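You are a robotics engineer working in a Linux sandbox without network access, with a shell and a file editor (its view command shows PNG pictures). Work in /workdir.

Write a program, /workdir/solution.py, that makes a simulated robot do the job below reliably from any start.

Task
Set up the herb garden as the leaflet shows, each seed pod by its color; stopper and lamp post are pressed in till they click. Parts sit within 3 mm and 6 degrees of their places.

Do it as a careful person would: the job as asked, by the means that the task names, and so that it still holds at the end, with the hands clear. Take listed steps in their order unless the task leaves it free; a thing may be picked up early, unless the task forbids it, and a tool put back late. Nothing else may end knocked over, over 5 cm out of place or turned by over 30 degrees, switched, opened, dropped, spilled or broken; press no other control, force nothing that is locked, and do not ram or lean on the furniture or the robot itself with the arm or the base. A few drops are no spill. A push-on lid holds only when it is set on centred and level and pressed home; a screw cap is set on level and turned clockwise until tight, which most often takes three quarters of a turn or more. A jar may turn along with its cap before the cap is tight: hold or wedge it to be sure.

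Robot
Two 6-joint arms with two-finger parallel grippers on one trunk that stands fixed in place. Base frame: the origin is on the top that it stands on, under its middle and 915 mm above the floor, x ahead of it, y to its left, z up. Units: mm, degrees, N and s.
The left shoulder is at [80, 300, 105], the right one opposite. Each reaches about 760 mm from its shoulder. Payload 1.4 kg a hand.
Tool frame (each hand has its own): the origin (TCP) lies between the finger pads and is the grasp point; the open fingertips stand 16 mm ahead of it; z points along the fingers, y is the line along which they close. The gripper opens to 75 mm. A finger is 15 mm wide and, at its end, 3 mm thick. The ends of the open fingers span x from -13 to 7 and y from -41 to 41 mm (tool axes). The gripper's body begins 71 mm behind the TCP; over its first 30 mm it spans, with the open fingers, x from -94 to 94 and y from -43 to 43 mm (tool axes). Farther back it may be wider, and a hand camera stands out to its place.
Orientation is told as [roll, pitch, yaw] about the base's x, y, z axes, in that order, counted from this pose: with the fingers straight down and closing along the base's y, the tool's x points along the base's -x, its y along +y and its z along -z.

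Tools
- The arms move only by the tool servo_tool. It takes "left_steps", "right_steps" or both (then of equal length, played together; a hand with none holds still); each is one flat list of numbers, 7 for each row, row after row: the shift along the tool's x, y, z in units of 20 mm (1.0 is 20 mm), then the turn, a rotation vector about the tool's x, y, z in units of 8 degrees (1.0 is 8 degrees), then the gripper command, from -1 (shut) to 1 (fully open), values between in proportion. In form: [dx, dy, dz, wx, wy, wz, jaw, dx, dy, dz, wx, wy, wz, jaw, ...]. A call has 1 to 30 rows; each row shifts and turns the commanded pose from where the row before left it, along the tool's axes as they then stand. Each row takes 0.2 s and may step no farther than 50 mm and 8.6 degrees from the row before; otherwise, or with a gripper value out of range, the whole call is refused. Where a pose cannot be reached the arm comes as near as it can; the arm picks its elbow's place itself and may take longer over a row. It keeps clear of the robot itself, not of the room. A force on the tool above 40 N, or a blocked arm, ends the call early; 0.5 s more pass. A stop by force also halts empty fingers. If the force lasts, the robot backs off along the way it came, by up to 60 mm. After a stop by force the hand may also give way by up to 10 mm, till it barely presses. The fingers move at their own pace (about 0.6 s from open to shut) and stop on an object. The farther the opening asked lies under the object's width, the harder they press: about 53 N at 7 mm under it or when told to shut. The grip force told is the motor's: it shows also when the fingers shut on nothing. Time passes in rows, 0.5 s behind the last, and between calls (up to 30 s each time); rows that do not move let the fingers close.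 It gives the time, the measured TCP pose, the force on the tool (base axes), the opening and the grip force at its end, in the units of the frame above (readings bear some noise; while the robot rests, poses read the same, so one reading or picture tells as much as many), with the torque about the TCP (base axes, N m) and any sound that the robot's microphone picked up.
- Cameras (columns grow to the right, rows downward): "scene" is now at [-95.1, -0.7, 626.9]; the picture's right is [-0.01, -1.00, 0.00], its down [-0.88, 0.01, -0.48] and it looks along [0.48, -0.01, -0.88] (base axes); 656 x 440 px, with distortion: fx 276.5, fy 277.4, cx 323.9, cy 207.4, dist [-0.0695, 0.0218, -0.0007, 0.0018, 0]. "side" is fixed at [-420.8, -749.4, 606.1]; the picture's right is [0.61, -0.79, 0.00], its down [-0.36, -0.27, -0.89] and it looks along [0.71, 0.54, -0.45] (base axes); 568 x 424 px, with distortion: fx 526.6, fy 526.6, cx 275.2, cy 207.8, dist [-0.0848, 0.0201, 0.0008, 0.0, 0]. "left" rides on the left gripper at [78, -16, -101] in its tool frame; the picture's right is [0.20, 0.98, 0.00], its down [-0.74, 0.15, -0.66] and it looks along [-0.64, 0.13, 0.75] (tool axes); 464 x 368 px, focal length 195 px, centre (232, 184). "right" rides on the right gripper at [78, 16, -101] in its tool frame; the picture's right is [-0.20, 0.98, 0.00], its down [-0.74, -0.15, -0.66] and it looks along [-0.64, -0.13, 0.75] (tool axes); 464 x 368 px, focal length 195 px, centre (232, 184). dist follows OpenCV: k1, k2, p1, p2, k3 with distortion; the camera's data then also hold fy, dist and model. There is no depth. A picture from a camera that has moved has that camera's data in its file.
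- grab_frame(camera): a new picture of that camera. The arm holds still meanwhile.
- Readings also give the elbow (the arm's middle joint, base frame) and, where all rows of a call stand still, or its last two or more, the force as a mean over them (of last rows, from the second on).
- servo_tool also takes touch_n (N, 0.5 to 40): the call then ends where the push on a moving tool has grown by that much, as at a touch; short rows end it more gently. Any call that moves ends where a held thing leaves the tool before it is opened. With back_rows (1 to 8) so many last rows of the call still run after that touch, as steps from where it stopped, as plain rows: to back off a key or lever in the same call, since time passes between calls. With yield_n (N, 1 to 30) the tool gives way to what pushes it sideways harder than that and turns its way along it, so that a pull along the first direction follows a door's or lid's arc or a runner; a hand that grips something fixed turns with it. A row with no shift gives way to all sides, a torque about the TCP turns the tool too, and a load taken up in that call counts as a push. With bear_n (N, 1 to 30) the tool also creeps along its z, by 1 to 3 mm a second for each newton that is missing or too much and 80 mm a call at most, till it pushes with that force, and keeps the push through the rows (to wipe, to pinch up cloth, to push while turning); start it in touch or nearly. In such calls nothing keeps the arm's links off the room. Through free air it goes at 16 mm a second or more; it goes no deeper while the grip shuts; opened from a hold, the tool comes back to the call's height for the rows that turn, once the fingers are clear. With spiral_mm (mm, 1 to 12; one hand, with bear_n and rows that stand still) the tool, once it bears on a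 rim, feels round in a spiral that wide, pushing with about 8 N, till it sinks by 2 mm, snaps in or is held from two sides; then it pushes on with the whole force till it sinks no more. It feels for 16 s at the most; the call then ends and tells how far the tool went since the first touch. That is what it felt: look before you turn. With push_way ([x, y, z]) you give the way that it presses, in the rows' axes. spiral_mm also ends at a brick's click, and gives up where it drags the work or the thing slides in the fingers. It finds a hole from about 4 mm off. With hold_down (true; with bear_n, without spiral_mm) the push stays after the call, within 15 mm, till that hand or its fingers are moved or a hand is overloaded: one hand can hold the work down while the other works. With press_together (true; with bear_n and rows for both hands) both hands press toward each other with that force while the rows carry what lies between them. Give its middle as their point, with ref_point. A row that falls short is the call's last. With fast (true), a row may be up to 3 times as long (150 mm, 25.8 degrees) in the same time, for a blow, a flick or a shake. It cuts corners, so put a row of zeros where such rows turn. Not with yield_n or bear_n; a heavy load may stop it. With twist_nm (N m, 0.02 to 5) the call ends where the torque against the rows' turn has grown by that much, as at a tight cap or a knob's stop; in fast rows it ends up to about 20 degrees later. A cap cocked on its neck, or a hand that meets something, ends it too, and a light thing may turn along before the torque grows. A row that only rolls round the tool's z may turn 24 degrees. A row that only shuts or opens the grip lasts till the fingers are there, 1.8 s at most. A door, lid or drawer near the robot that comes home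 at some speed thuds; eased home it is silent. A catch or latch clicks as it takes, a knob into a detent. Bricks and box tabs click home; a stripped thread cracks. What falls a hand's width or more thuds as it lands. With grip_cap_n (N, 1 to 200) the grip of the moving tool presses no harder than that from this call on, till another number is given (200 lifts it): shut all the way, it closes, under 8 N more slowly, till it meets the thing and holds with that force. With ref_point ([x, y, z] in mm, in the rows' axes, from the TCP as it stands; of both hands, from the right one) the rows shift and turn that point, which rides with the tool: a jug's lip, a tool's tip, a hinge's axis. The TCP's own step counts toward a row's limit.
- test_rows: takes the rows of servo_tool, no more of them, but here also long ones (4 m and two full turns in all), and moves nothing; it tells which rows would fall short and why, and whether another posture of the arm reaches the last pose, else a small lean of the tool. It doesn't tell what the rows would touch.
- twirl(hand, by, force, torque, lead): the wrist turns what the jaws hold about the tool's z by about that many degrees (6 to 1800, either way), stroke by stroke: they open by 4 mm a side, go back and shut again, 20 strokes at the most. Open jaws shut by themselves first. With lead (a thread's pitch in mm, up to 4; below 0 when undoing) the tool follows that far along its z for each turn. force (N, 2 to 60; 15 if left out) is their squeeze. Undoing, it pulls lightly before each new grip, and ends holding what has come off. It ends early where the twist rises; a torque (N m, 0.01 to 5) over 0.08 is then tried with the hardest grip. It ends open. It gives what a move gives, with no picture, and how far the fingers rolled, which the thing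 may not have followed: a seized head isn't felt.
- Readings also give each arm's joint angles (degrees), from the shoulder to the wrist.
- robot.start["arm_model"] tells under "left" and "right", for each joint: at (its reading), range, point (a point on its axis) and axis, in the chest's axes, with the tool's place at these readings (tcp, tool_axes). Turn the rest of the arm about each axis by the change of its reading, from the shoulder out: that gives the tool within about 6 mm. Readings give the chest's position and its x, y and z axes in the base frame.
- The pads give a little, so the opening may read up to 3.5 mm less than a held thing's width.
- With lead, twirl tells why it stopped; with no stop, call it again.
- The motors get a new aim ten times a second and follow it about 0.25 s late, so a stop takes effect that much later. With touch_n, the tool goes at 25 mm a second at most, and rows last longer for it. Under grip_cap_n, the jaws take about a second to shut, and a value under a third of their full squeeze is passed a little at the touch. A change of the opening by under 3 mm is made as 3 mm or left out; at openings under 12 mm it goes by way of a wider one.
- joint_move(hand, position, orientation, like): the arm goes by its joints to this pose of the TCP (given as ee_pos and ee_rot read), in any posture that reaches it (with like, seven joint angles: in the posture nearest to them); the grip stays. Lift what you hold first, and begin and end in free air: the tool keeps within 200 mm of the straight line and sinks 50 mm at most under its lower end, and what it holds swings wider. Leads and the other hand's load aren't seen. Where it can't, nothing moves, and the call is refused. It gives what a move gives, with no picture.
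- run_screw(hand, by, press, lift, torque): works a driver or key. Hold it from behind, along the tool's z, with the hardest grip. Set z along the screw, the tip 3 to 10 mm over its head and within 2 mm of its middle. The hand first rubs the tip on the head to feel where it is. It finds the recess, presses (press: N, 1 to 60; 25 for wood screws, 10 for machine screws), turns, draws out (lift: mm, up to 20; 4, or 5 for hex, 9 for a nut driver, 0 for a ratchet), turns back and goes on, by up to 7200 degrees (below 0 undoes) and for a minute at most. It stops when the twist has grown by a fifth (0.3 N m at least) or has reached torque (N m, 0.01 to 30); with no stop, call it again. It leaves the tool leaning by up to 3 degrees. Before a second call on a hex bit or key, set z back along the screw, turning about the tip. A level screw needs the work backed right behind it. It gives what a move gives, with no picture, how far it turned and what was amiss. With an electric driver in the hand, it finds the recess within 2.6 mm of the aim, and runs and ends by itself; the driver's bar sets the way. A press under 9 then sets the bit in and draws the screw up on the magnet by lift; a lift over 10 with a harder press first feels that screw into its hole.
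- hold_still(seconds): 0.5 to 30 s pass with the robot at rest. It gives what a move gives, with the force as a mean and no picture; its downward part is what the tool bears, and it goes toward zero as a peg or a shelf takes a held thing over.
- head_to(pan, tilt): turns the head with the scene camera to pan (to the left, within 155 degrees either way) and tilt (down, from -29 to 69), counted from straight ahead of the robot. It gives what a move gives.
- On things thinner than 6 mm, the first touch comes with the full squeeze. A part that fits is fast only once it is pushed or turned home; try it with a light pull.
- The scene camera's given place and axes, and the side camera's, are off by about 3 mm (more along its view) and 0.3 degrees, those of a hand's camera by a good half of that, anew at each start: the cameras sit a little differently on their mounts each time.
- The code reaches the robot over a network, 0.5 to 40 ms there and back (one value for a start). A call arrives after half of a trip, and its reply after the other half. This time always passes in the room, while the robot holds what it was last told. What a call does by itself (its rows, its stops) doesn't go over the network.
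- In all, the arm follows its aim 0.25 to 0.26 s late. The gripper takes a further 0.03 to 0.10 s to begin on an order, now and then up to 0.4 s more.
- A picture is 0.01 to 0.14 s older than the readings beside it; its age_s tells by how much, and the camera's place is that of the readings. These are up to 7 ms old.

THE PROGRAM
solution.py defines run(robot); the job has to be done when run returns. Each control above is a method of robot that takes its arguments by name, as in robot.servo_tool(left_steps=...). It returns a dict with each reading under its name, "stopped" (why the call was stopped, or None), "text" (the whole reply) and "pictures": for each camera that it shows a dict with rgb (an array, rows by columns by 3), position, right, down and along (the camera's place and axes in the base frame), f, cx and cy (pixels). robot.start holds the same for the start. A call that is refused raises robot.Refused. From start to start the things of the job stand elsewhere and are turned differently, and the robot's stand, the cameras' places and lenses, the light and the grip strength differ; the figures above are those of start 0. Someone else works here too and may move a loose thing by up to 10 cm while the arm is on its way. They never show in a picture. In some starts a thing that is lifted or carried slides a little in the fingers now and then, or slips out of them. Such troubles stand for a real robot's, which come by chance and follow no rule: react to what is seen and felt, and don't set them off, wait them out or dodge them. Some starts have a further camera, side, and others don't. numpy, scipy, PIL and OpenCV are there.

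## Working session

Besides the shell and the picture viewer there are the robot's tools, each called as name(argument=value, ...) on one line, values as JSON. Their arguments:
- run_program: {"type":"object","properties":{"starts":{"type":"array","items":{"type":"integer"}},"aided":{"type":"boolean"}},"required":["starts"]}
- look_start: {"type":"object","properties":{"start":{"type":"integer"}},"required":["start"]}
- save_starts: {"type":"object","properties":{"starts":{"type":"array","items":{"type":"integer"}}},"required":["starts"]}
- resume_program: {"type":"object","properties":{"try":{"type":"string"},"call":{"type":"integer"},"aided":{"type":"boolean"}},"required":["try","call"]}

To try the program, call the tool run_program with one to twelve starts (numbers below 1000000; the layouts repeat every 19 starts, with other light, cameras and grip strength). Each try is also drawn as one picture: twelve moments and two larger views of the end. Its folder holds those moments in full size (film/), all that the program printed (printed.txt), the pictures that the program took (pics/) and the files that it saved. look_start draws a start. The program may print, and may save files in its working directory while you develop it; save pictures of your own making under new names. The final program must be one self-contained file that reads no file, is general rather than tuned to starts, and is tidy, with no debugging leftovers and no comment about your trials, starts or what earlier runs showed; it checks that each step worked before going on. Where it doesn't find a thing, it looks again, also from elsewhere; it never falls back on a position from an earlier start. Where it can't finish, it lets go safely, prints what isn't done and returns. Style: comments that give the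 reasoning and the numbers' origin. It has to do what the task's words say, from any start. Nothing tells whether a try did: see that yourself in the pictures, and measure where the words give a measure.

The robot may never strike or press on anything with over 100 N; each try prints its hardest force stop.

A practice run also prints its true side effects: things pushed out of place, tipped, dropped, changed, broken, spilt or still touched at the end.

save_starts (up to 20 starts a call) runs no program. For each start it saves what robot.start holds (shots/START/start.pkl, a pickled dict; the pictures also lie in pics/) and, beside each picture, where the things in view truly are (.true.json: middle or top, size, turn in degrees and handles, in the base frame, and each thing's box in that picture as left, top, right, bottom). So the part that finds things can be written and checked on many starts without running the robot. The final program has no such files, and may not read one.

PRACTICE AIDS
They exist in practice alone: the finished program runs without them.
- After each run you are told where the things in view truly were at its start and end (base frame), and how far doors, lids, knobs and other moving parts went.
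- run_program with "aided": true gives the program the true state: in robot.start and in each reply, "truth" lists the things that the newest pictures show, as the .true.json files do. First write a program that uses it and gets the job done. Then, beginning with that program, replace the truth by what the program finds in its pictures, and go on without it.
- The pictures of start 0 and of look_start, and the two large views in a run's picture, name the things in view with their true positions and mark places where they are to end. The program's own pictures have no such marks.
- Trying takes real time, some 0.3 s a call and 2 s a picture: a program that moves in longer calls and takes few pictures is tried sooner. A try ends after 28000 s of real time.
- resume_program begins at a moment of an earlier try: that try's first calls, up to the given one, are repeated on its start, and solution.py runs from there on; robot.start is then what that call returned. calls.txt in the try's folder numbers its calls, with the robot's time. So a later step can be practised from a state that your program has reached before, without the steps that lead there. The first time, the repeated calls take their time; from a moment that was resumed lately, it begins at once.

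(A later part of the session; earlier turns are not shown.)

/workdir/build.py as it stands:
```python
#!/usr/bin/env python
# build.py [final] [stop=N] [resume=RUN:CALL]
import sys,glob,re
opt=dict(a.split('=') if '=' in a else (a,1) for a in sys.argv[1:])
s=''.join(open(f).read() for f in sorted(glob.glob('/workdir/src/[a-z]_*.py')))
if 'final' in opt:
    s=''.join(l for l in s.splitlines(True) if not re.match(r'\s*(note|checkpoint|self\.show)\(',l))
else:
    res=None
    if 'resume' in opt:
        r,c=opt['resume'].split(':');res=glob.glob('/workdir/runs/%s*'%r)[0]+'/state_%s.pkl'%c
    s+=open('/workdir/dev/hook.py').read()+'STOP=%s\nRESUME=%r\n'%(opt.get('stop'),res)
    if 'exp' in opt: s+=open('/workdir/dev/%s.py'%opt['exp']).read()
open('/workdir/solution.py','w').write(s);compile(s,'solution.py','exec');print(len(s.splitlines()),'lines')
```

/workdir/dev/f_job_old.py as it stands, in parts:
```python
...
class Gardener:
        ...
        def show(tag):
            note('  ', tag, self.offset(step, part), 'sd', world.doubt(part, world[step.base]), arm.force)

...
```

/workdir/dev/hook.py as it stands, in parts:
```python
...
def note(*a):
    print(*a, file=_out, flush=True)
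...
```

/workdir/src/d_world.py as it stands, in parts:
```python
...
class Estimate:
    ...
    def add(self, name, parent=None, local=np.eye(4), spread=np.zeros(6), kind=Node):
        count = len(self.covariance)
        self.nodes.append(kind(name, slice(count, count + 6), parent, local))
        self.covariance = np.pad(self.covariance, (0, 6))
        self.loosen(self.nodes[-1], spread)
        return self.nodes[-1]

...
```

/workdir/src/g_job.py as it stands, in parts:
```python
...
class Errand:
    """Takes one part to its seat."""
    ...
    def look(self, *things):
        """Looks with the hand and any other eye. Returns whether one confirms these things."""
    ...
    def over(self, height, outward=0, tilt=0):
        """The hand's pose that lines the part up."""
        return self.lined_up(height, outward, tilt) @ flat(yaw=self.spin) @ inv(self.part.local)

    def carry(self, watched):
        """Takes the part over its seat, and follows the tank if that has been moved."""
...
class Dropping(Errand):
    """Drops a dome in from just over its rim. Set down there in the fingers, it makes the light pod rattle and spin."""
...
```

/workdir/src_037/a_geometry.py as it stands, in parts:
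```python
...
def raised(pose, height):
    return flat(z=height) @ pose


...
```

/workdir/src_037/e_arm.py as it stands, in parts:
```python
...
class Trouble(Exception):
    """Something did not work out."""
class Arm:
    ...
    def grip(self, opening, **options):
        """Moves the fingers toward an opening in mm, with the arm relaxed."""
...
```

```bash
cd /workdir; cat > dev/x9.py <<'E'

_insert = Dropping.insert
_R = np.random.default_rng()
_TRIED = set()
def insert(self, misses):
    if self.step not in _TRIED and _R.random() < .45:
        _TRIED.add(self.step)
        self.carry(False)
        a, r = _R.uniform(0, 2 * np.pi), _R.uniform(3.3, 4.8)
        self.dither = r * np.array([np.cos(a), np.sin(a)])
        note('   provoke', self.dither)
        self.glide(self.over(self.step.entry + 10), step=3)
        self.look()
        self.show('seen')
        for height in (6, 4, 2.5, 1.5):
            self.glide(self.over(self.step.entry + height), step=1.5)
        self.look()
        self.show('hangs')
        return True
    _TRIED.add(self.step)
    return _insert(self, misses)
Dropping.insert = insert
_lift = Errand.lift
_LIFTED = set()
def lift(self):
    first = self.step not in _LIFTED
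    _LIFTED.add(self.step)
    if first and _R.random() < (.12 if self.step.part == 'dome' or 'pod' in self.step.part else .35):
        glide = self.glide
        def slip(*goals, **k):
            glide(raised(self.hand, _R.uniform(9, 16)), step=4)
            note('   provoke slip')
            self.arm.grip(self.opening)
            raise Trouble('it slipped (provoked)')
        self.glide = slip
        try: _lift(self)
        finally: del self.glide
    _lift(self)
Errand.lift = lift
E
python build.py exp=x9
```

```text
1877 lines
```

run_program(starts=[118,119,120,121,122,123,124,125,126,127,128,129], aided=true)

```text
start 118: the program ran to its end; ended at 1726 s after 773 calls; force stops 0; side effects: none; picture: runs/038_start118/film.png
truly, at the start (base frame, mm): herb garden tank middle [314.0, 45.0, 38.0], turned -90.0 degrees; water pump middle [375.0, 249.0, 32.0], turned -91.0 degrees; pod deck middle [263.0, 352.0, 21.0], turned -91.0 degrees; basil seed pod middle [245.0, -413.0, 33.0], turned -91.0 degrees; clear dome middle [310.0, -295.0, 23.0], turned -91.0 degrees; chili seed pod middle [243.0, -533.0, 33.0], turned -91.0 degrees; clear dome middle [309.0, -355.0, 23.0], turned -91.0 degrees; dill seed pod middle [247.0, -293.0, 33.0], turned -91.0 degrees; clear dome middle [308.0, -415.0, 23.0], turned -91.0 degrees; thyme seed pod middle [246.0, -353.0, 33.0], turned -91.0 degrees; clear dome middle [307.0, -475.0, 23.0], turned -91.0 degrees; mint seed pod middle [244.0, -473.0, 33.0], turned -91.0 degrees; clear dome middle [306.0, -535.0, 23.0], turned -91.0 degrees; orange dipstick middle [378.0, 389.0, 42.0], turned -91.0 degrees; grow lamp hood middle [416.0, -416.0, 26.0], turned -91.0 degrees; teal filler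 stopper middle [377.0, 324.0, 21.0], turned -91.0 degrees
truly, at the end (base frame, mm): herb garden tank middle [307.0, 44.0, 38.0], turned -83.0 degrees; water pump middle [324.0, 46.0, 31.0], turned -84.0 degrees; pod deck middle [294.0, 41.0, 78.0], turned -83.0 degrees; basil seed pod middle [255.0, 107.0, 61.0], turned -80.0 degrees; clear dome middle [314.0, 90.0, 90.0], turned -43.0 degrees; chili seed pod middle [264.0, 38.0, 61.0], turned -83.0 degrees; clear dome middle [325.0, 0.0, 90.0], turned -25.0 degrees; dill seed pod middle [272.0, -31.0, 61.0], turned -83.0 degrees; clear dome middle [256.0, 107.0, 90.0], turned 8.0 degrees; thyme seed pod middle [314.0, 90.0, 61.0], turned -87.0 degrees; clear dome middle [264.0, 38.0, 90.0], turned 6.0 degrees; mint seed pod middle [325.0, 0.0, 61.0], turned -84.0 degrees; clear dome middle [271.0, -32.0, 90.0], turned 7.0 degrees; orange dipstick middle [348.0, -40.0, 54.0], turned -144.0 degrees; grow lamp hood middle [416.0, -416.0, 26.0], turned -91.0 degrees; teal filler stopper middle [327.0, 134.0, 76.0], turned -53.0 degrees
Trouble with the dipstick: it slipped (provoked)
Trouble with the post: it slipped (provoked)
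Trouble with the post: it does not go in
Trouble with the post: the post cannot be found
Trouble with the post: the post cannot be found
Trouble with the post: the post cannot be found
Trouble with the post: the post cannot be found
Trouble with the post: the post cannot be found
Stopped, as seven attempts failed. Not done: post, hood.
calls 773 real 5550 cpu 354

start 119: the program ran to its end; ended at 1274 s after 601 calls; force stops 0; side effects: none; picture: runs/038_start119/film.png
truly, at the start (base frame, mm): herb garden tank middle [307.0, 27.0, 38.0], turned -109.0 degrees; water pump middle [378.0, 258.0, 32.0], turned -88.0 degrees; pod deck middle [260.0, 354.0, 21.0], turned -88.0 degrees; basil seed pod middle [238.0, -413.0, 33.0], turned -91.0 degrees; clear dome middle [304.0, -295.0, 23.0], turned -91.0 degrees; chili seed pod middle [236.0, -533.0, 33.0], turned -91.0 degrees; clear dome middle [303.0, -355.0, 23.0], turned -91.0 degrees; dill seed pod middle [241.0, -293.0, 33.0], turned -91.0 degrees; clear dome middle [301.0, -415.0, 23.0], turned -91.0 degrees; thyme seed pod middle [240.0, -353.0, 33.0], turned -91.0 degrees; clear dome middle [300.0, -475.0, 23.0], turned -91.0 degrees; mint seed pod middle [237.0, -473.0, 33.0], turned -91.0 degrees; clear dome middle [299.0, -534.0, 23.0], turned -91.0 degrees; orange dipstick middle [373.0, 398.0, 42.0], turned -88.0 degrees; grow lamp hood middle [409.0, -417.0, 26.0], turned -91.0 degrees; teal filler stopper middle [375.0, 333.0, 21.0], turned -88.0 degrees
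truly, at the end (base frame, mm): herb garden tank middle [302.0, 29.0, 38.0], turned -90.0 degrees; water pump middle [318.0, 29.0, 31.0], turned -90.0 degrees; pod deck middle [289.0, 30.0, 78.0], turned -90.0 degrees; basil seed pod middle [257.0, 99.0, 61.0], turned -66.0 degrees; clear dome middle [313.0, 74.0, 90.0], turned -33.0 degrees; chili seed pod middle [259.0, 29.0, 61.0], turned -103.0 degrees; clear dome middle [305.0, -71.0, 86.0], turned 89.0 degrees; dill seed pod middle [259.0, -41.0, 61.0], turned -90.0 degrees; clear dome middle [314.0, -14.0, 90.0], turned -13.0 degrees; thyme seed pod middle [313.0, 74.0, 61.0], turned -85.0 degrees; clear dome middle [258.0, 99.0, 90.0], turned 1.0 degrees; mint seed pod middle [314.0, -14.0, 61.0], turned -67.0 degrees; clear dome middle [300.0, -537.0, 23.0], turned -91.0 degrees; orange dipstick middle [333.0, -58.0, 54.0], turned 156.0 degrees; grow lamp hood middle [409.0, -417.0, 26.0], turned -91.0 degrees; teal filler stopper middle [332.0, 118.0, 76.0], turned 149.0 degrees
Trouble with the dipstick: it slipped (provoked)
Trouble with the stopper: it slipped (provoked)
Trouble with the dome: it does not sit right
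Trouble with the dome: the fingers missed it
Trouble with the dome: it slipped (provoked)
Trouble with the dome: the fingers missed it
Trouble with the dome: the fingers missed it
Trouble with the dome: the dome cannot be found
Trouble with the dome: the dome cannot be found
Trouble with the dome: the dome cannot be found
Trouble with the dome: the dome cannot be found
Stopped, as seven attempts failed. Not done: dome, dome, post, hood.
calls 601 real 3659 cpu 206

start 120: the program ran to its end; ended at 637 s after 339 calls; force stops 0; side effects: none; picture: runs/038_start120/film.png
truly, at the start (base frame, mm): herb garden tank middle [307.0, 50.0, 38.0], turned -93.0 degrees; water pump middle [361.0, 255.0, 32.0], turned -95.0 degrees; pod deck middle [256.0, 364.0, 21.0], turned -95.0 degrees; basil seed pod middle [234.0, -423.0, 33.0], turned -91.0 degrees; clear dome middle [298.0, -303.0, 23.0], turned -91.0 degrees; chili seed pod middle [232.0, -543.0, 33.0], turned -91.0 degrees; clear dome middle [297.0, -363.0, 23.0], turned -91.0 degrees; dill seed pod middle [235.0, -303.0, 33.0], turned -91.0 degrees; clear dome middle [297.0, -423.0, 23.0], turned -91.0 degrees; thyme seed pod middle [234.0, -363.0, 33.0], turned -91.0 degrees; clear dome middle [296.0, -483.0, 23.0], turned -91.0 degrees; mint seed pod middle [233.0, -483.0, 33.0], turned -91.0 degrees; clear dome middle [295.0, -543.0, 23.0], turned -91.0 degrees; orange dipstick middle [373.0, 394.0, 42.0], turned -95.0 degrees; grow lamp hood middle [404.0, -425.0, 26.0], turned -91.0 degrees; teal filler stopper middle [368.0, 330.0, 21.0], turned -95.0 degrees
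truly, at the end (base frame, mm): herb garden tank middle [299.0, 50.0, 38.0], turned -84.0 degrees; water pump middle [316.0, 51.0, 31.0], turned -84.0 degrees; pod deck middle [287.0, 47.0, 78.0], turned -84.0 degrees; basil seed pod middle [249.0, 114.0, 61.0], turned -85.0 degrees; clear dome middle [302.0, -305.0, 23.0], turned -92.0 degrees; chili seed pod middle [257.0, 44.0, 61.0], turned -84.0 degrees; clear dome middle [297.0, -363.0, 23.0], turned -91.0 degrees; dill seed pod middle [123.0, -260.0, 16.0], turned -162.0 degrees; clear dome middle [297.0, -423.0, 23.0], turned -91.0 degrees; thyme seed pod middle [307.0, 94.0, 61.0], turned -84.0 degrees; clear dome middle [296.0, -483.0, 23.0], turned -91.0 degrees; mint seed pod middle [317.0, 5.0, 61.0], turned -84.0 degrees; clear dome middle [295.0, -543.0, 23.0], turned -91.0 degrees; orange dipstick middle [340.0, -36.0, 54.0], turned -133.0 degrees; grow lamp hood middle [404.0, -425.0, 26.0], turned -91.0 degrees; teal filler stopper middle [321.0, 140.0, 76.0], turned 141.0 degrees
Trouble with the deck: it slipped (provoked)
Trouble with the yellow pod: it slipped (provoked)
Trouble with the yellow pod: the arm was stopped on its way
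Trouble with the yellow pod: the arm was stopped on its way
Trouble with the yellow pod: the arm was stopped on its way
Trouble with the yellow pod: the arm was stopped on its way
Trouble with the yellow pod: the arm was stopped on its way
Trouble with the yellow pod: the arm was stopped on its way
Stopped, as seven attempts failed. Not done: yellow pod, dome, dome, dome, dome, dome, post, hood.
calls 339 real 1784 cpu 91

start 121: the program ran to its end; ended at 1285 s after 679 calls; force stops 0; side effects: none; picture: runs/038_start121/film.png
truly, at the start (base frame, mm): herb garden tank middle [335.0, 35.0, 38.0], turned -92.0 degrees; water pump middle [352.0, 241.0, 32.0], turned -98.0 degrees; pod deck middle [253.0, 356.0, 21.0], turned -98.0 degrees; basil seed pod middle [231.0, -418.0, 33.0], turned -92.0 degrees; clear dome middle [298.0, -300.0, 23.0], turned -92.0 degrees; chili seed pod middle [226.0, -537.0, 33.0], turned -92.0 degrees; clear dome middle [296.0, -360.0, 23.0], turned -92.0 degrees; dill seed pod middle [235.0, -298.0, 33.0], turned -92.0 degrees; clear dome middle [294.0, -420.0, 23.0], turned -92.0 degrees; thyme seed pod middle [233.0, -358.0, 33.0], turned -92.0 degrees; clear dome middle [291.0, -480.0, 23.0], turned -92.0 degrees; mint seed pod middle [228.0, -477.0, 33.0], turned -92.0 degrees; clear dome middle [289.0, -540.0, 23.0], turned -92.0 degrees; orange dipstick middle [372.0, 379.0, 42.0], turned -98.0 degrees; grow lamp hood middle [401.0, -424.0, 26.0], turned -92.0 degrees; teal filler stopper middle [363.0, 315.0, 21.0], turned -98.0 degrees
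truly, at the end (base frame, mm): herb garden tank middle [326.0, 30.0, 38.0], turned -86.0 degrees; water pump middle [344.0, 32.0, 31.0], turned -86.0 degrees; pod deck middle [313.0, 30.0, 78.0], turned -86.0 degrees; basil seed pod middle [278.0, 97.0, 61.0], turned -93.0 degrees; clear dome middle [336.0, 77.0, 90.0], turned 1.0 degrees; chili seed pod middle [283.0, 27.0, 61.0], turned -111.0 degrees; clear dome middle [343.0, -13.0, 90.0], turned -27.0 degrees; dill seed pod middle [289.0, -43.0, 61.0], turned -67.0 degrees; clear dome middle [277.0, 97.0, 90.0], turned 1.0 degrees; thyme seed pod middle [336.0, 77.0, 61.0], turned -86.0 degrees; clear dome middle [284.0, 27.0, 90.0], turned -12.0 degrees; mint seed pod middle [343.0, -14.0, 61.0], turned -82.0 degrees; clear dome middle [289.0, -42.0, 90.0], turned 93.0 degrees; orange dipstick middle [363.0, -55.0, 54.0], turned -167.0 degrees; grow lamp hood middle [349.0, 32.0, 212.0], turned -85.0 degrees; teal filler stopper middle [351.0, 120.0, 76.0], turned -131.0 degrees
Trouble with the pump: it slipped out of the fingers
Trouble with the green pod: it slipped (provoked)
Trouble with the yellow pod: it slipped (provoked)
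Trouble with the dome: it does not sit right
Trouble with the dome: it has to be stood upright first
Trouble with the dome: it does not sit right
Trouble with the dome: it has to be stood upright first
Trouble with the hood: it slipped (provoked)
calls 679 real 3830 cpu 193

start 122: the program ran to its end; ended at 1333 s after 666 calls; force stops 0; side effects: none; picture: runs/038_start122/film.png
truly, at the start (base frame, mm): herb garden tank middle [314.0, 30.0, 38.0], turned -104.0 degrees; water pump middle [345.0, 238.0, 32.0], turned -89.0 degrees; pod deck middle [230.0, 336.0, 21.0], turned -89.0 degrees; basil seed pod middle [253.0, -424.0, 33.0], turned -88.0 degrees; clear dome middle [312.0, -302.0, 23.0], turned -88.0 degrees; chili seed pod middle [257.0, -544.0, 33.0], turned -88.0 degrees; clear dome middle [314.0, -362.0, 23.0], turned -88.0 degrees; dill seed pod middle [249.0, -304.0, 33.0], turned -88.0 degrees; clear dome middle [316.0, -422.0, 23.0], turned -88.0 degrees; thyme seed pod middle [251.0, -364.0, 33.0], turned -88.0 degrees; clear dome middle [318.0, -482.0, 23.0], turned -88.0 degrees; mint seed pod middle [255.0, -484.0, 33.0], turned -88.0 degrees; clear dome middle [320.0, -542.0, 23.0], turned -88.0 degrees; orange dipstick middle [343.0, 378.0, 42.0], turned -89.0 degrees; grow lamp hood middle [424.0, -419.0, 26.0], turned -88.0 degrees; teal filler stopper middle [344.0, 313.0, 21.0], turned -89.0 degrees
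truly, at the end (base frame, mm): herb garden tank middle [309.0, 31.0, 38.0], turned -88.0 degrees; water pump middle [327.0, 32.0, 31.0], turned -88.0 degrees; pod deck middle [296.0, 30.0, 78.0], turned -88.0 degrees; basil seed pod middle [263.0, 99.0, 61.0], turned -89.0 degrees; clear dome middle [334.0, -238.0, 15.0], turned -4.0 degrees; chili seed pod middle [267.0, 28.0, 61.0], turned -87.0 degrees; clear dome middle [321.0, 75.0, 90.0], turned -28.0 degrees; dill seed pod middle [269.0, -41.0, 61.0], turned -87.0 degrees; clear dome middle [324.0, -15.0, 90.0], turned -13.0 degrees; thyme seed pod middle [321.0, 75.0, 61.0], turned -84.0 degrees; clear dome middle [264.0, 100.0, 92.0], turned -60.0 degrees; mint seed pod middle [324.0, -15.0, 61.0], turned -88.0 degrees; clear dome middle [320.0, -542.0, 23.0], turned -88.0 degrees; orange dipstick middle [344.0, -56.0, 54.0], turned -125.0 degrees; grow lamp hood middle [424.0, -419.0, 26.0], turned -88.0 degrees; teal filler stopper middle [337.0, 119.0, 76.0], turned -118.0 degrees
Trouble with the stopper: it slipped (provoked)
Trouble with the green pod: it slipped (provoked)
Trouble with the dome: it does not sit right
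Trouble with the dome: it has to be stood upright first
Trouble with the dome: the dome cannot be found
Trouble with the dome: it does not sit right
Trouble with the dome: it has to be stood upright first
Trouble with the dome: it does not sit right
Trouble with the dome: it has to be stood upright first
Trouble with the dome: it does not sit right
Trouble with the dome: it has to be stood upright first
Trouble with the dome: it does not sit right
Stopped, as seven attempts failed. Not done: dome, dome, dome, post, hood.
calls 666 real 3683 cpu 204

start 123: the program ran to its end; ended at 1401 s after 706 calls; force stops 0; side effects: none; picture: runs/038_start123/film.png
truly, at the start (base frame, mm): herb garden tank middle [288.0, 17.0, 38.0], turned -55.0 degrees; water pump middle [360.0, 246.0, 32.0], turned -94.0 degrees; pod deck middle [254.0, 354.0, 21.0], turned -94.0 degrees; basil seed pod middle [258.0, -419.0, 33.0], turned -87.0 degrees; clear dome middle [314.0, -296.0, 23.0], turned -87.0 degrees; chili seed pod middle [265.0, -539.0, 33.0], turned -87.0 degrees; clear dome middle [318.0, -356.0, 23.0], turned -87.0 degrees; dill seed pod middle [251.0, -299.0, 33.0], turned -87.0 degrees; clear dome middle [321.0, -415.0, 23.0], turned -87.0 degrees; thyme seed pod middle [255.0, -359.0, 33.0], turned -87.0 degrees; clear dome middle [324.0, -475.0, 23.0], turned -87.0 degrees; mint seed pod middle [262.0, -479.0, 33.0], turned -87.0 degrees; clear dome middle [328.0, -535.0, 23.0], turned -87.0 degrees; orange dipstick middle [371.0, 385.0, 42.0], turned -94.0 degrees; grow lamp hood middle [428.0, -409.0, 26.0], turned -87.0 degrees; teal filler stopper middle [366.0, 321.0, 21.0], turned -94.0 degrees
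truly, at the end (base frame, mm): herb garden tank middle [293.0, 17.0, 38.0], turned -79.0 degrees; water pump middle [311.0, 20.0, 31.0], turned -79.0 degrees; pod deck middle [281.0, 15.0, 78.0], turned -79.0 degrees; basil seed pod middle [237.0, 79.0, 61.0], turned -93.0 degrees; clear dome middle [263.0, -60.0, 90.0], turned 45.0 degrees; chili seed pod middle [251.0, 9.0, 61.0], turned -113.0 degrees; clear dome middle [297.0, 64.0, 90.0], turned -30.0 degrees; dill seed pod middle [264.0, -59.0, 61.0], turned -84.0 degrees; clear dome middle [314.0, -24.0, 90.0], turned 38.0 degrees; thyme seed pod middle [297.0, 64.0, 61.0], turned -74.0 degrees; clear dome middle [238.0, 78.0, 90.0], turned 10.0 degrees; mint seed pod middle [315.0, -25.0, 61.0], turned -72.0 degrees; clear dome middle [250.0, 9.0, 90.0], turned 8.0 degrees; orange dipstick middle [340.0, -63.0, 54.0], turned -163.0 degrees; grow lamp hood middle [428.0, -409.0, 26.0], turned -87.0 degrees; teal filler stopper middle [307.0, 110.0, 76.0], turned 162.0 degrees
Trouble with the stopper: it slipped (provoked)
Trouble with the purple pod: it slipped (provoked)
Trouble with the dome: it slipped (provoked)
Trouble with the dome: it does not sit right
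Trouble with the dome: it has to be stood upright first
Trouble with the dome: it does not sit right
Trouble with the dome: it has to be stood upright first
Trouble with the dome: it does not sit right
Trouble with the dome: it has to be stood upright first
Trouble with the dome: it does not sit right
Trouble with the dome: it has to be stood upright first
Trouble with the dome: it does not sit right
Stopped, as seven attempts failed. Not done: dome, post, hood.
calls 706 real 3908 cpu 197

start 124: the program ran to its end; ended at 811 s after 395 calls; force stops 0; side effects: none; picture: runs/038_start124/film.png
truly, at the start (base frame, mm): herb garden tank middle [306.0, 53.0, 38.0], turned -91.0 degrees; water pump middle [383.0, 239.0, 32.0], turned -90.0 degrees; pod deck middle [269.0, 339.0, 21.0], turned -90.0 degrees; basil seed pod middle [254.0, -431.0, 33.0], turned -85.0 degrees; clear dome middle [305.0, -306.0, 23.0], turned -85.0 degrees; chili seed pod middle [265.0, -550.0, 33.0], turned -85.0 degrees; clear dome middle [311.0, -365.0, 23.0], turned -85.0 degrees; dill seed pod middle [243.0, -311.0, 33.0], turned -85.0 degrees; clear dome middle [316.0, -425.0, 23.0], turned -85.0 degrees; thyme seed pod middle [248.0, -371.0, 33.0], turned -85.0 degrees; clear dome middle [322.0, -485.0, 23.0], turned -85.0 degrees; mint seed pod middle [259.0, -491.0, 33.0], turned -85.0 degrees; clear dome middle [327.0, -545.0, 23.0], turned -85.0 degrees; orange dipstick middle [383.0, 379.0, 42.0], turned -90.0 degrees; grow lamp hood middle [423.0, -415.0, 26.0], turned -85.0 degrees; teal filler stopper middle [383.0, 314.0, 21.0], turned -90.0 degrees
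truly, at the end (base frame, mm): herb garden tank middle [297.0, 51.0, 38.0], turned -82.0 degrees; water pump middle [315.0, 54.0, 31.0], turned -83.0 degrees; pod deck middle [284.0, 49.0, 78.0], turned -82.0 degrees; basil seed pod middle [245.0, 115.0, 61.0], turned -82.0 degrees; clear dome middle [305.0, -306.0, 23.0], turned -85.0 degrees; chili seed pod middle [297.0, -525.0, 26.0], turned -58.0 degrees; clear dome middle [311.0, -365.0, 23.0], turned -85.0 degrees; dill seed pod middle [243.0, -311.0, 33.0], turned -85.0 degrees; clear dome middle [316.0, -425.0, 23.0], turned -85.0 degrees; thyme seed pod middle [305.0, 97.0, 61.0], turned -79.0 degrees; clear dome middle [322.0, -485.0, 23.0], turned -85.0 degrees; mint seed pod middle [316.0, 8.0, 61.0], turned -82.0 degrees; clear dome middle [328.0, -545.0, 23.0], turned -85.0 degrees; orange dipstick middle [340.0, -32.0, 54.0], turned -142.0 degrees; grow lamp hood middle [423.0, -415.0, 26.0], turned -85.0 degrees; teal filler stopper middle [316.0, 142.0, 76.0], turned 143.0 degrees
Trouble with the pump: it slipped (provoked)
Trouble with the deck: it slipped (provoked)
Trouble with the red pod: it slipped (provoked)
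Trouble with the red pod: the red pod cannot be found
Trouble with the red pod: the red pod cannot be found
Trouble with the red pod: the red pod cannot be found
Trouble with the red pod: the red pod cannot be found
Trouble with the red pod: the red pod cannot be found
Trouble with the red pod: the red pod cannot be found
Stopped, as seven attempts failed. Not done: red pod, yellow pod, dome, dome, dome, dome, dome, post, hood.
calls 395 real 2198 cpu 145

start 125: the program ran to its end; ended at 1754 s after 792 calls; force stops 0; side effects: none; picture: runs/038_start125/film.png
truly, at the start (base frame, mm): herb garden tank middle [324.0, 38.0, 38.0], turned -96.0 degrees; water pump middle [332.0, 238.0, 32.0], turned -98.0 degrees; pod deck middle [234.0, 354.0, 21.0], turned -98.0 degrees; basil seed pod middle [241.0, -413.0, 33.0], turned -94.0 degrees; clear dome middle [313.0, -299.0, 23.0], turned -94.0 degrees; chili seed pod middle [232.0, -533.0, 33.0], turned -94.0 degrees; clear dome middle [308.0, -358.0, 23.0], turned -94.0 degrees; dill seed pod middle [250.0, -294.0, 33.0], turned -94.0 degrees; clear dome middle [304.0, -418.0, 23.0], turned -94.0 degrees; thyme seed pod middle [246.0, -353.0, 33.0], turned -94.0 degrees; clear dome middle [299.0, -478.0, 23.0], turned -94.0 degrees; mint seed pod middle [236.0, -473.0, 33.0], turned -94.0 degrees; clear dome middle [294.0, -538.0, 23.0], turned -94.0 degrees; orange dipstick middle [352.0, 376.0, 42.0], turned -98.0 degrees; grow lamp hood middle [411.0, -426.0, 26.0], turned -94.0 degrees; teal filler stopper middle [343.0, 312.0, 21.0], turned -98.0 degrees
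truly, at the end (base frame, mm): herb garden tank middle [314.0, 37.0, 38.0], turned -87.0 degrees; water pump middle [331.0, 37.0, 31.0], turned -87.0 degrees; pod deck middle [302.0, 36.0, 78.0], turned -87.0 degrees; basil seed pod middle [268.0, 104.0, 61.0], turned -87.0 degrees; clear dome middle [324.0, 82.0, 90.0], turned -48.0 degrees; chili seed pod middle [271.0, 34.0, 61.0], turned -87.0 degrees; clear dome middle [329.0, -9.0, 90.0], turned -26.0 degrees; dill seed pod middle [275.0, -36.0, 61.0], turned -87.0 degrees; clear dome middle [267.0, 104.0, 90.0], turned 2.0 degrees; thyme seed pod middle [325.0, 82.0, 61.0], turned -87.0 degrees; clear dome middle [271.0, 34.0, 90.0], turned 4.0 degrees; mint seed pod middle [329.0, -8.0, 61.0], turned -87.0 degrees; clear dome middle [276.0, -36.0, 90.0], turned 2.0 degrees; orange dipstick middle [350.0, -51.0, 54.0], turned -150.0 degrees; grow lamp hood middle [411.0, -426.0, 26.0], turned -94.0 degrees; teal filler stopper middle [342.0, 126.0, 76.0], turned -113.0 degrees
Trouble with the stopper: it slipped (provoked)
Trouble with the post: it slipped (provoked)
Trouble with the post: it does not go in
Trouble with the post: the post cannot be found
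Trouble with the post: the post cannot be found
Trouble with the post: the post cannot be found
Trouble with the post: the post cannot be found
Trouble with the post: the post cannot be found
Stopped, as seven attempts failed. Not done: post, hood.
calls 792 real 5748 cpu 377

start 126: the program ran to its end; ended at 876 s after 417 calls; force stops 0; side effects: none; picture: runs/038_start126/film.png
truly, at the start (base frame, mm): herb garden tank middle [274.0, 44.0, 38.0], turned -98.0 degrees; water pump middle [373.0, 252.0, 32.0], turned -91.0 degrees; pod deck middle [261.0, 354.0, 21.0], turned -91.0 degrees; basil seed pod middle [240.0, -426.0, 33.0], turned -86.0 degrees; clear dome middle [296.0, -303.0, 23.0], turned -86.0 degrees; chili seed pod middle [248.0, -546.0, 33.0], turned -86.0 degrees; clear dome middle [300.0, -363.0, 23.0], turned -86.0 degrees; dill seed pod middle [233.0, -307.0, 33.0], turned -86.0 degrees; clear dome middle [303.0, -423.0, 23.0], turned -86.0 degrees; thyme seed pod middle [237.0, -367.0, 33.0], turned -86.0 degrees; clear dome middle [307.0, -482.0, 23.0], turned -86.0 degrees; mint seed pod middle [244.0, -486.0, 33.0], turned -86.0 degrees; clear dome middle [311.0, -542.0, 23.0], turned -86.0 degrees; orange dipstick middle [376.0, 392.0, 42.0], turned -91.0 degrees; grow lamp hood middle [411.0, -416.0, 26.0], turned -86.0 degrees; teal filler stopper middle [375.0, 327.0, 21.0], turned -91.0 degrees
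truly, at the end (base frame, mm): herb garden tank middle [264.0, 40.0, 38.0], turned -83.0 degrees; water pump middle [281.0, 42.0, 31.0], turned -83.0 degrees; pod deck middle [251.0, 39.0, 78.0], turned -83.0 degrees; basil seed pod middle [213.0, 104.0, 61.0], turned -83.0 degrees; clear dome middle [296.0, -303.0, 23.0], turned -86.0 degrees; chili seed pod middle [222.0, 34.0, 61.0], turned -83.0 degrees; clear dome middle [300.0, -363.0, 23.0], turned -86.0 degrees; dill seed pod middle [243.0, -323.0, 26.0], turned -69.0 degrees; clear dome middle [303.0, -423.0, 23.0], turned -86.0 degrees; thyme seed pod middle [271.0, 86.0, 61.0], turned -83.0 degrees; clear dome middle [307.0, -482.0, 23.0], turned -86.0 degrees; mint seed pod middle [282.0, -3.0, 61.0], turned -83.0 degrees; clear dome middle [311.0, -542.0, 23.0], turned -86.0 degrees; orange dipstick middle [306.0, -44.0, 54.0], turned -142.0 degrees; grow lamp hood middle [411.0, -416.0, 26.0], turned -86.0 degrees; teal filler stopper middle [284.0, 131.0, 76.0], turned -52.0 degrees
Trouble with the stopper: it slipped (provoked)
Trouble with the yellow pod: it slipped (provoked)
Trouble with the yellow pod: the yellow pod cannot be found
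Trouble with the yellow pod: the yellow pod cannot be found
Trouble with the yellow pod: the yellow pod cannot be found
Trouble with the yellow pod: the yellow pod cannot be found
Trouble with the yellow pod: the yellow pod cannot be found
Trouble with the yellow pod: the yellow pod cannot be found
Stopped, as seven attempts failed. Not done: yellow pod, dome, dome, dome, dome, dome, post, hood.
calls 417 real 2397 cpu 159

start 127: the program ran to its end; ended at 1027 s after 540 calls; force stops 0; side effects: none; picture: runs/038_start127/film.png
truly, at the start (base frame, mm): herb garden tank middle [258.0, 47.0, 38.0], turned -95.0 degrees; water pump middle [373.0, 260.0, 32.0], turned -95.0 degrees; pod deck middle [268.0, 368.0, 21.0], turned -95.0 degrees; basil seed pod middle [263.0, -414.0, 33.0], turned -93.0 degrees; clear dome middle [333.0, -298.0, 23.0], turned -93.0 degrees; chili seed pod middle [256.0, -534.0, 33.0], turned -93.0 degrees; clear dome middle [329.0, -358.0, 23.0], turned -93.0 degrees; dill seed pod middle [270.0, -294.0, 33.0], turned -93.0 degrees; clear dome middle [325.0, -418.0, 23.0], turned -93.0 degrees; thyme seed pod middle [266.0, -354.0, 33.0], turned -93.0 degrees; clear dome middle [322.0, -478.0, 23.0], turned -93.0 degrees; mint seed pod middle [259.0, -474.0, 33.0], turned -93.0 degrees; clear dome middle [318.0, -538.0, 23.0], turned -93.0 degrees; orange dipstick middle [385.0, 399.0, 42.0], turned -95.0 degrees; grow lamp hood middle [433.0, -424.0, 26.0], turned -93.0 degrees; teal filler stopper middle [379.0, 334.0, 21.0], turned -95.0 degrees
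truly, at the end (base frame, mm): herb garden tank middle [252.0, 46.0, 38.0], turned -81.0 degrees; water pump middle [269.0, 48.0, 31.0], turned -81.0 degrees; pod deck middle [239.0, 43.0, 78.0], turned -81.0 degrees; basil seed pod middle [199.0, 108.0, 61.0], turned -79.0 degrees; clear dome middle [259.0, 91.0, 90.0], turned -35.0 degrees; chili seed pod middle [210.0, 38.0, 61.0], turned -83.0 degrees; clear dome middle [271.0, 3.0, 90.0], turned -14.0 degrees; dill seed pod middle [220.0, -30.0, 61.0], turned -78.0 degrees; clear dome middle [199.0, 108.0, 90.0], turned 11.0 degrees; thyme seed pod middle [258.0, 91.0, 61.0], turned -81.0 degrees; clear dome middle [210.0, 39.0, 90.0], turned 10.0 degrees; mint seed pod middle [271.0, 2.0, 61.0], turned -81.0 degrees; clear dome middle [220.0, -30.0, 90.0], turned 13.0 degrees; orange dipstick middle [296.0, -38.0, 54.0], turned -141.0 degrees; grow lamp hood middle [275.0, 49.0, 212.0], turned -82.0 degrees; teal filler stopper middle [270.0, 137.0, 76.0], turned 144.0 degrees
Trouble with the pump: it slipped (provoked)
Trouble with the red pod: it slipped (provoked)
Trouble with the hood: it slipped (provoked)
calls 540 real 3135 cpu 145

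start 128: the program ran to its end; ended at 1187 s after 568 calls; force stops 0; side effects: none; picture: runs/038_start128/film.png
truly, at the start (base frame, mm): herb garden tank middle [319.0, 39.0, 38.0], turned -77.0 degrees; water pump middle [319.0, 255.0, 32.0], turned -108.0 degrees; pod deck middle [241.0, 385.0, 21.0], turned -108.0 degrees; basil seed pod middle [238.0, -434.0, 33.0], turned -88.0 degrees; clear dome middle [296.0, -312.0, 23.0], turned -88.0 degrees; chili seed pod middle [242.0, -554.0, 33.0], turned -88.0 degrees; clear dome middle [298.0, -372.0, 23.0], turned -88.0 degrees; dill seed pod middle [233.0, -314.0, 33.0], turned -88.0 degrees; clear dome middle [301.0, -432.0, 23.0], turned -88.0 degrees; thyme seed pod middle [235.0, -374.0, 33.0], turned -88.0 degrees; clear dome middle [303.0, -492.0, 23.0], turned -88.0 degrees; mint seed pod middle [240.0, -494.0, 33.0], turned -88.0 degrees; clear dome middle [305.0, -551.0, 23.0], turned -88.0 degrees; orange dipstick middle [361.0, 388.0, 42.0], turned -108.0 degrees; grow lamp hood middle [408.0, -427.0, 26.0], turned -88.0 degrees; teal filler stopper middle [342.0, 327.0, 21.0], turned -108.0 degrees
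truly, at the end (base frame, mm): herb garden tank middle [319.0, 39.0, 38.0], turned -77.0 degrees; water pump middle [335.0, 43.0, 31.0], turned -77.0 degrees; pod deck middle [307.0, 36.0, 78.0], turned -77.0 degrees; basil seed pod middle [261.0, 97.0, 61.0], turned -77.0 degrees; clear dome middle [321.0, 85.0, 90.0], turned -33.0 degrees; chili seed pod middle [277.0, 29.0, 61.0], turned -77.0 degrees; clear dome middle [418.0, 48.0, 14.0], turned 57.0 degrees; dill seed pod middle [294.0, -39.0, 61.0], turned -78.0 degrees; clear dome middle [342.0, -3.0, 90.0], turned -22.0 degrees; thyme seed pod middle [322.0, 85.0, 61.0], turned -77.0 degrees; clear dome middle [262.0, 97.0, 90.0], turned 14.0 degrees; mint seed pod middle [342.0, -2.0, 61.0], turned -77.0 degrees; clear dome middle [277.0, 29.0, 90.0], turned 12.0 degrees; orange dipstick middle [370.0, -40.0, 54.0], turned -131.0 degrees; grow lamp hood middle [408.0, -427.0, 26.0], turned -88.0 degrees; teal filler stopper middle [329.0, 132.0, 76.0], turned -152.0 degrees
Trouble with the stopper: it slipped (provoked)
Trouble with the dome: it slipped (provoked)
Trouble with the dome: it does not sit right
Trouble with the dome: the fingers missed it
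Trouble with the dome: the dome cannot be found
Trouble with the dome: the dome cannot be found
Trouble with the dome: the dome cannot be found
Trouble with the dome: the dome cannot be found
Trouble with the dome: the dome cannot be found
Stopped, as seven attempts failed. Not done: dome, post, hood.
calls 568 real 3209 cpu 200

start 129: the program ran to its end; ended at 2278 s after 1050 calls; force stops 0; side effects: none; picture: runs/038_start129/film.png
truly, at the start (base frame, mm): herb garden tank middle [321.0, 32.0, 38.0], turned -102.0 degrees; water pump middle [374.0, 256.0, 32.0], turned -88.0 degrees; pod deck middle [256.0, 351.0, 21.0], turned -88.0 degrees; basil seed pod middle [246.0, -430.0, 33.0], turned -90.0 degrees; clear dome middle [311.0, -311.0, 23.0], turned -90.0 degrees; chili seed pod middle [245.0, -550.0, 33.0], turned -90.0 degrees; clear dome middle [310.0, -371.0, 23.0], turned -90.0 degrees; dill seed pod middle [248.0, -310.0, 33.0], turned -90.0 degrees; clear dome middle [309.0, -431.0, 23.0], turned -90.0 degrees; thyme seed pod middle [247.0, -370.0, 33.0], turned -90.0 degrees; clear dome middle [309.0, -491.0, 23.0], turned -90.0 degrees; mint seed pod middle [246.0, -490.0, 33.0], turned -90.0 degrees; clear dome middle [308.0, -551.0, 23.0], turned -90.0 degrees; orange dipstick middle [368.0, 395.0, 42.0], turned -88.0 degrees; grow lamp hood middle [417.0, -432.0, 26.0], turned -90.0 degrees; teal filler stopper middle [371.0, 331.0, 21.0], turned -88.0 degrees
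truly, at the end (base frame, mm): herb garden tank middle [313.0, 31.0, 38.0], turned -87.0 degrees; water pump middle [330.0, 32.0, 31.0], turned -87.0 degrees; pod deck middle [300.0, 31.0, 78.0], turned -87.0 degrees; basil seed pod middle [268.0, 99.0, 61.0], turned -85.0 degrees; clear dome middle [271.0, 30.0, 90.0], turned -31.0 degrees; chili seed pod middle [271.0, 30.0, 61.0], turned -85.0 degrees; clear dome middle [324.0, 76.0, 90.0], turned -17.0 degrees; dill seed pod middle [274.0, -40.0, 61.0], turned -91.0 degrees; clear dome middle [274.0, -41.0, 90.0], turned -12.0 degrees; thyme seed pod middle [325.0, 77.0, 61.0], turned -86.0 degrees; clear dome middle [329.0, -13.0, 90.0], turned -15.0 degrees; mint seed pod middle [329.0, -13.0, 61.0], turned -87.0 degrees; clear dome middle [268.0, 100.0, 90.0], turned 22.0 degrees; orange dipstick middle [348.0, -54.0, 54.0], turned -155.0 degrees; grow lamp hood middle [417.0, -432.0, 26.0], turned -90.0 degrees; teal filler stopper middle [340.0, 121.0, 76.0], turned 167.0 degrees
Trouble with the pump: it slipped (provoked)
Trouble with the deck: it slipped (provoked)
Trouble with the red pod: it slipped (provoked)
Trouble with the dome: it slipped (provoked)
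Trouble with the dome: it slipped (provoked)
Trouble with the post: it slipped (provoked)
Trouble with the post: it does not go in
Trouble with the post: it does not go in
Trouble with the post: it slipped out of the fingers
Trouble with the post: the post cannot be found
Trouble with the post: the post cannot be found
Trouble with the post: the post cannot be found
Stopped, as seven attempts failed. Not done: post, hood.
calls 1050 real 8162 cpu 411
```

```bash
cd /workdir; for s in 122 123 119 128; do echo "=== $s"; grep -E "^==|provoke|hangs|poll|TROUBLE|width|in hand" runs/038_start$s/out.txt | sed -n '/== dome/,/== post/p' | awk '/hangs/{h=$0;next} {if(h!=""){print h;h=""}; print}' | sed -E 's/\] \[[^]]*\]/]/; s/polled \[[^]]*\]/ ->/' | cut -c1-110 | awk '/poll /{printf "%s",$0;next}{print}' | tail -62; done | cut -c1-130 | head -230
```

```text
=== 122
== dome purple pod
   width 28.8
   in hand [-0.2  0.1  0.1  0.  -0.   0.2]
   provoke [-4.3 -0.3]
   hangs [-5.   2.   7.5 -0.   0.2  0. ] TRUE [316.0, 73.0] z85 t1 y55
   poll right upright 0.53 leaning 0.64 tilt 19    -> TRUE [322.0, 76.0] z73 t86 y38
   poll left upright 0.55 leaning 0.53 tilt 0    -> TRUE [322.0, 76.0] z73 t86 y38
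   poll right upright 0.48 leaning 0.51 tilt 19    -> TRUE [322.0, 76.0] z73 t86 y38
   poll left upright 0.48 leaning 0.50 tilt 19    -> TRUE [322.0, 76.0] z73 t86 y38
!! TROUBLE it does not sit right
   width 27.8
   in hand [ 0.9  0.6 -0.2 -0.2  0.2 -0.2]
!! TROUBLE it has to be stood upright first
!! TROUBLE the dome cannot be found
   width 28.6
   in hand [ 0.8 -0.2  0.  -0.1 -0.2  0.1]
   hangs [-0.7  0.3  7.4  0.2  0.2 -0. ] TRUE [320.0, 74.0] z85 t0 y63
   poll right upright 0.67 leaning 0.54 tilt 0    -> TRUE [321.0, 75.0] z76 t0 y62
== dome blue pod
   width 28.9
   in hand [-0.4  0.3 -0.9 -0.   0.1  0. ]
   hangs [-0.2  0.8  8.6  0.2  0.1 -0. ] TRUE [323.0, -15.0] z86 t0 y77
   poll right upright 0.67 leaning 0.52 tilt 0    -> TRUE [324.0, -15.0] z76 t0 y77
== dome green pod
   width 28.6
   in hand [-1.5  1.5 -1.6  0.   0.3  0. ]
   provoke [-4.3 -1.7]
   hangs [-0.7  4.2  6.9 -0.1  0.   0. ] TRUE [259.0, 95.0] z84 t0 y108
   poll right upright 0.27 leaning 0.49 tilt 23    -> TRUE [267.0, 101.0] z72 t65 y89
   poll left upright 0.39 leaning 0.46 tilt 23    -> TRUE [267.0, 101.0] z72 t65 y89
   poll right upright 0.35 leaning 0.45 tilt 19    -> TRUE [267.0, 101.0] z72 t65 y89
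!! TROUBLE it does not sit right
   width 29.0
   in hand [-0.1  0.1 -2.5 -0.2  0.4  0. ]
!! TROUBLE it has to be stood upright first
   width 29.0
   in hand [-0.4  0.6 -2.   0.2  0.2  0.3]
   hangs [-1.3 -0.2  8.1  0.1  0.2 -0. ] TRUE [260.0, 93.0] z83 t172 y31
   poll right upright 0.21 leaning 0.52 tilt 23    -> TRUE [263.0, 99.0] z73 t170 y22
   poll left upright 0.38 leaning 0.57 tilt 19    -> TRUE [263.0, 99.0] z73 t170 y22
!! TROUBLE it does not sit right
   width 28.4
   in hand [ 0.   0.4 -0.1  0.  -0.1 -0.1]
!! TROUBLE it has to be stood upright first
   width 28.3
   in hand [-0.8  0.6 -0.7  0.1 -0.2  0.1]
   hangs [-0.3  0.2  6.8  0.   0.1 -0. ] TRUE [260.0, 94.0] z83 t175 y76
   poll right upright 0.31 leaning 0.55 tilt 19    -> TRUE [262.0, 99.0] z73 t172 y74
   poll left upright 0.42 leaning 0.61 tilt 19    -> TRUE [262.0, 99.0] z73 t172 y74
!! TROUBLE it does not sit right
   width 28.9
   in hand [ 0.3 -0.   0.1  0.  -0.2  0.5]
!! TROUBLE it has to be stood upright first
   width 28.7
   in hand [-0.2  0.6 -0.   0.1 -0.1  0.1]
   hangs [-0.  -1.2  7.8 -0.   0.2  0. ] TRUE [263.0, 96.0] z82 t89 y65
   poll right upright 0.57 leaning 0.63 tilt 19    -> TRUE [264.0, 100.0] z70 t102 y30
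   poll left upright 0.50 leaning 0.47 tilt 0    -> TRUE [264.0, 100.0] z70 t102 y30
   poll right upright 0.41 leaning 0.43 tilt 23    -> TRUE [264.0, 100.0] z70 t102 y30
   poll left upright 0.41 leaning 0.44 tilt 23    -> TRUE [264.0, 100.0] z70 t102 y30
!! TROUBLE it does not sit right
=== 123
   poll right upright 0.68 leaning 0.55 tilt 0    -> TRUE [296.0, 63.0] z76 t0 y71
== dome blue pod
   width 28.9
   in hand [ 0.2  0.2  0.6 -0.  -0.1 -0. ]
   provoke [ 3.6 -2.7]
   hangs [-3.  -3.9  6.8  0.1  0.4 -0. ] TRUE [317.0, -29.0] z84 t0 y71
   poll right upright 0.38 leaning 0.66 tilt 23    -> TRUE [315.0, -25.0] z73 t24 y74
   poll left upright 0.43 leaning 0.60 tilt 23    -> TRUE [315.0, -25.0] z73 t24 y74
!! TROUBLE it does not sit right
   width 28.6
   in hand [-0.8 -1.3  1.9  0.5 -0.3 -0.2]
!! TROUBLE it has to be stood upright first
   width 28.9
   in hand [-0.   0.3 -1.1  0.   0.   0. ]
   hangs [-0.6 -0.   8.5 -0.1  0.   0. ] TRUE [314.0, -25.0] z86 t1 y130
   poll right upright 0.66 leaning 0.59 tilt 0    -> TRUE [314.0, -24.0] z76 t0 y128
   poll left upright 0.62 leaning 0.47 tilt 0    -> TRUE [314.0, -24.0] z76 t0 y128
== dome green pod
   width 28.9
   in hand [ 0.4  0.1 -0.7 -0.  -0.1 -0.1]
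   hangs [ 0.6 -0.5  8.6 -0.1  0.   0. ] TRUE [237.0, 78.0] z86 t0 y101
   poll right upright 0.62 leaning 0.55 tilt 0    -> TRUE [238.0, 78.0] z76 t0 y100
   poll left upright 0.66 leaning 0.41 tilt 0    -> TRUE [238.0, 78.0] z76 t0 y100
== dome red pod
   width 28.6
   in hand [ 1.1 -0.4  0.   0.1 -0.3  0.2]
   hangs [ 0.4  0.5  9.1 -0.1 -0.1 -0. ] TRUE [249.0, 9.0] z87 t1 y101
   poll right upright 0.72 leaning 0.59 tilt 0    -> TRUE [250.0, 9.0] z76 t0 y98
== dome yellow pod
   width 28.9
   in hand [-0.9  0.3 -2.2  0.1  0.3 -0. ]
   hangs [-1.3  0.4  8.9 -0.1 -0.2 -0. ] TRUE [260.0, -64.0] z85 t179 y81
   poll right upright 0.24 leaning 0.60 tilt 23    -> TRUE [265.0, -58.0] z73 t172 y78
   poll left upright 0.31 leaning 0.48 tilt 23    -> TRUE [265.0, -58.0] z73 t172 y78
!! TROUBLE it does not sit right
   width 28.6
   in hand [ 0.2 -0.8 -0.  -0.1 -0.2 -0.2]
!! TROUBLE it has to be stood upright first
   width 28.2
   in hand [-0.7  0.7 -1.6 -0.1  0.1  0.1]
   hangs [-0.4 -0.7  9.7  0.1 -0.1  0. ] TRUE [260.0, -63.0] z86 t174 y42
   poll right upright 0.22 leaning 0.57 tilt 19    -> TRUE [264.0, -58.0] z73 t170 y50
   poll left upright 0.36 leaning 0.47 tilt 23    -> TRUE [264.0, -58.0] z73 t170 y50
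!! TROUBLE it does not sit right
   width 28.6
   in hand [ 0.5 -0.1  0.8 -0.  -0.3 -0.2]
!! TROUBLE it has to be stood upright first
   width 28.6
   in hand [-0.3 -0.  -1.7  0.  -0.2 -0.1]
   hangs [-1.3  0.5  7.8 -0.1  0.1  0. ] TRUE [261.0, -64.0] z84 t178 y97
   poll right upright 0.22 leaning 0.59 tilt 19    -> TRUE [264.0, -58.0] z73 t172 y95
   poll left upright 0.37 leaning 0.50 tilt 19    -> TRUE [264.0, -58.0] z73 t172 y95
!! TROUBLE it does not sit right
   width 28.6
   in hand [ 0.1  0.4  0.7  0.2 -0.1 -0.1]
!! TROUBLE it has to be stood upright first
   width 28.6
   in hand [-0.   0.2  0.4  0.  -0.3 -0.3]
   hangs [-0.1  0.1  9.4 -0.1  0.5  0. ] TRUE [262.0, -61.0] z83 t171 y138
   poll right upright 0.61 leaning 0.70 tilt 19    -> TRUE [263.0, -60.0] z75 t177 y135
   poll left upright 0.47 leaning 0.55 tilt 23    -> TRUE [263.0, -60.0] z75 t177 y135
!! TROUBLE it does not sit right
=== 119
== dome purple pod
   width 28.6
   in hand [-0.3 -0.1  0.7 -0.  -0.1  0. ]
   hangs [-1.1 -0.3  9.1 -0.1  0.3  0. ] TRUE [310.0, 70.0] z87 t0 y62
   poll right upright 0.67 leaning 0.45 tilt 0    -> TRUE [310.0, 71.0] z76 t0 y63
== dome blue pod
   width 28.6
   in hand [-1.   0.3  1.2 -0.  -0.1  0.2]
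   hangs [-1.   0.   8.3 -0.1  0.   0. ] TRUE [312.0, -19.0] z85 t0 y62
   poll right upright 0.23 leaning 0.55 tilt 46    -> TRUE [305.0, -51.0] z65 t90 y3
   poll left upright 0.08 leaning 0.33 tilt 19    -> TRUE [305.0, -51.0] z65 t90 y3
   poll right upright 0.13 leaning 0.30 tilt 23    -> TRUE [305.0, -51.0] z65 t90 y3
   poll left upright 0.11 leaning 0.27 tilt 23    -> TRUE [305.0, -51.0] z65 t90 y3
!! TROUBLE it does not sit right
   width 0.0
!! TROUBLE the fingers missed it
   width 28.6
   in hand [-0.2  0.   1.  -0.2  0.   0.3]
   hangs [-0.5 -0.   9.2 -0.1 -0.1 -0. ] TRUE [312.0, -17.0] z87 t1 y77
   poll right upright 0.71 leaning 0.60 tilt 0    -> TRUE [313.0, -16.0] z76 t0 y78
== dome green pod
   width 28.6
   in hand [ 1.3 -0.8  1.  -0.1 -0.3  0.1]
   hangs [-0.2 -0.2  9.7  0.1  0.  -0. ] TRUE [253.0, 96.0] z87 t0 y92
   poll right upright 0.66 leaning 0.50 tilt 0    -> TRUE [253.0, 96.0] z76 t0 y92
== dome red pod
   width 28.6
   in hand [-0.7  0.5  0.6  0.   0.2 -0. ]
   provoke slip
!! TROUBLE it slipped (provoked)
   width 3.8
!! TROUBLE the fingers missed it
   width 3.8
!! TROUBLE the fingers missed it
!! TROUBLE the dome cannot be found
!! TROUBLE the dome cannot be found
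!! TROUBLE the dome cannot be found
!! TROUBLE the dome cannot be found
=== 128
== dome purple pod
   width 28.8
   in hand [ 0.5  0.1  0.5  0.  -0.4  0.3]
   hangs [-0.8  0.6  9.9  0.2  0.  -0. ] TRUE [321.0, 85.0] z87 t1 y58
   poll right upright 0.62 leaning 0.52 tilt 0    -> TRUE [322.0, 85.0] z76 t0 y58
== dome blue pod
   width 28.5
   in hand [-0.3  0.1 -0.7  0.   0.4 -0.2]
   provoke slip
!! TROUBLE it slipped (provoked)
   width 28.8
   in hand [-0.7  0.4  0.2 -0.2 -0.2  0.1]
   hangs [-1.2 -0.3  8.4 -0.1 -0.1 -0. ] TRUE [343.0, -4.0] z86 t0 y73
   poll right upright 0.58 leaning 0.55 tilt 0    -> TRUE [343.0, -3.0] z76 t0 y68
   poll left upright 0.59 leaning 0.45 tilt 0    -> TRUE [343.0, -3.0] z76 t0 y68
== dome green pod
   width 28.5
   in hand [ 0.2 -0.2 -0.2 -0.1  0.  -0.1]
   provoke [ 3.8 -1.3]
   hangs [-2.  -2.3  7.6  0.1 -0.1  0. ] TRUE [263.0, 96.0] z84 t0 y103
   poll right upright 0.64 leaning 0.53 tilt 0    -> TRUE [262.0, 97.0] z76 t0 y104
== dome red pod
   width 28.5
   in hand [ 0.9 -0.7  0.3 -0.1 -0.1 -0. ]
   hangs [-0.5  0.2  8.1  0.1  0.  -0. ] TRUE [277.0, 28.0] z86 t1 y103
   poll right upright 0.73 leaning 0.58 tilt 0    -> TRUE [278.0, 29.0] z76 t0 y102
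== dome yellow pod
   width 28.5
   in hand [ 0.5  1.3  1.   0.1 -0.3  0.1]
   hangs [ 0.6 -0.5  5.5  0.1  7.8 -0. ] TRUE [285.0, -44.0] z84 t123 y49
   poll right upright 0.43 leaning 0.69 tilt 46    -> TRUE [342.0, -3.0] z76 t0 y68
   poll left upright 0.35 leaning 0.44 tilt 46    -> TRUE [342.0, -3.0] z76 t0 y68
   poll right upright 0.26 leaning 0.42 tilt 46    -> TRUE [342.0, -3.0] z76 t0 y68
   poll left upright 0.26 leaning 0.36 tilt 23    -> TRUE [342.0, -3.0] z76 t0 y68
!! TROUBLE it does not sit right
   width 0.0
!! TROUBLE the fingers missed it
!! TROUBLE the dome cannot be found
!! TROUBLE the dome cannot be found
!! TROUBLE the dome cannot be found
!! TROUBLE the dome cannot be found
!! TROUBLE the dome cannot be found
```

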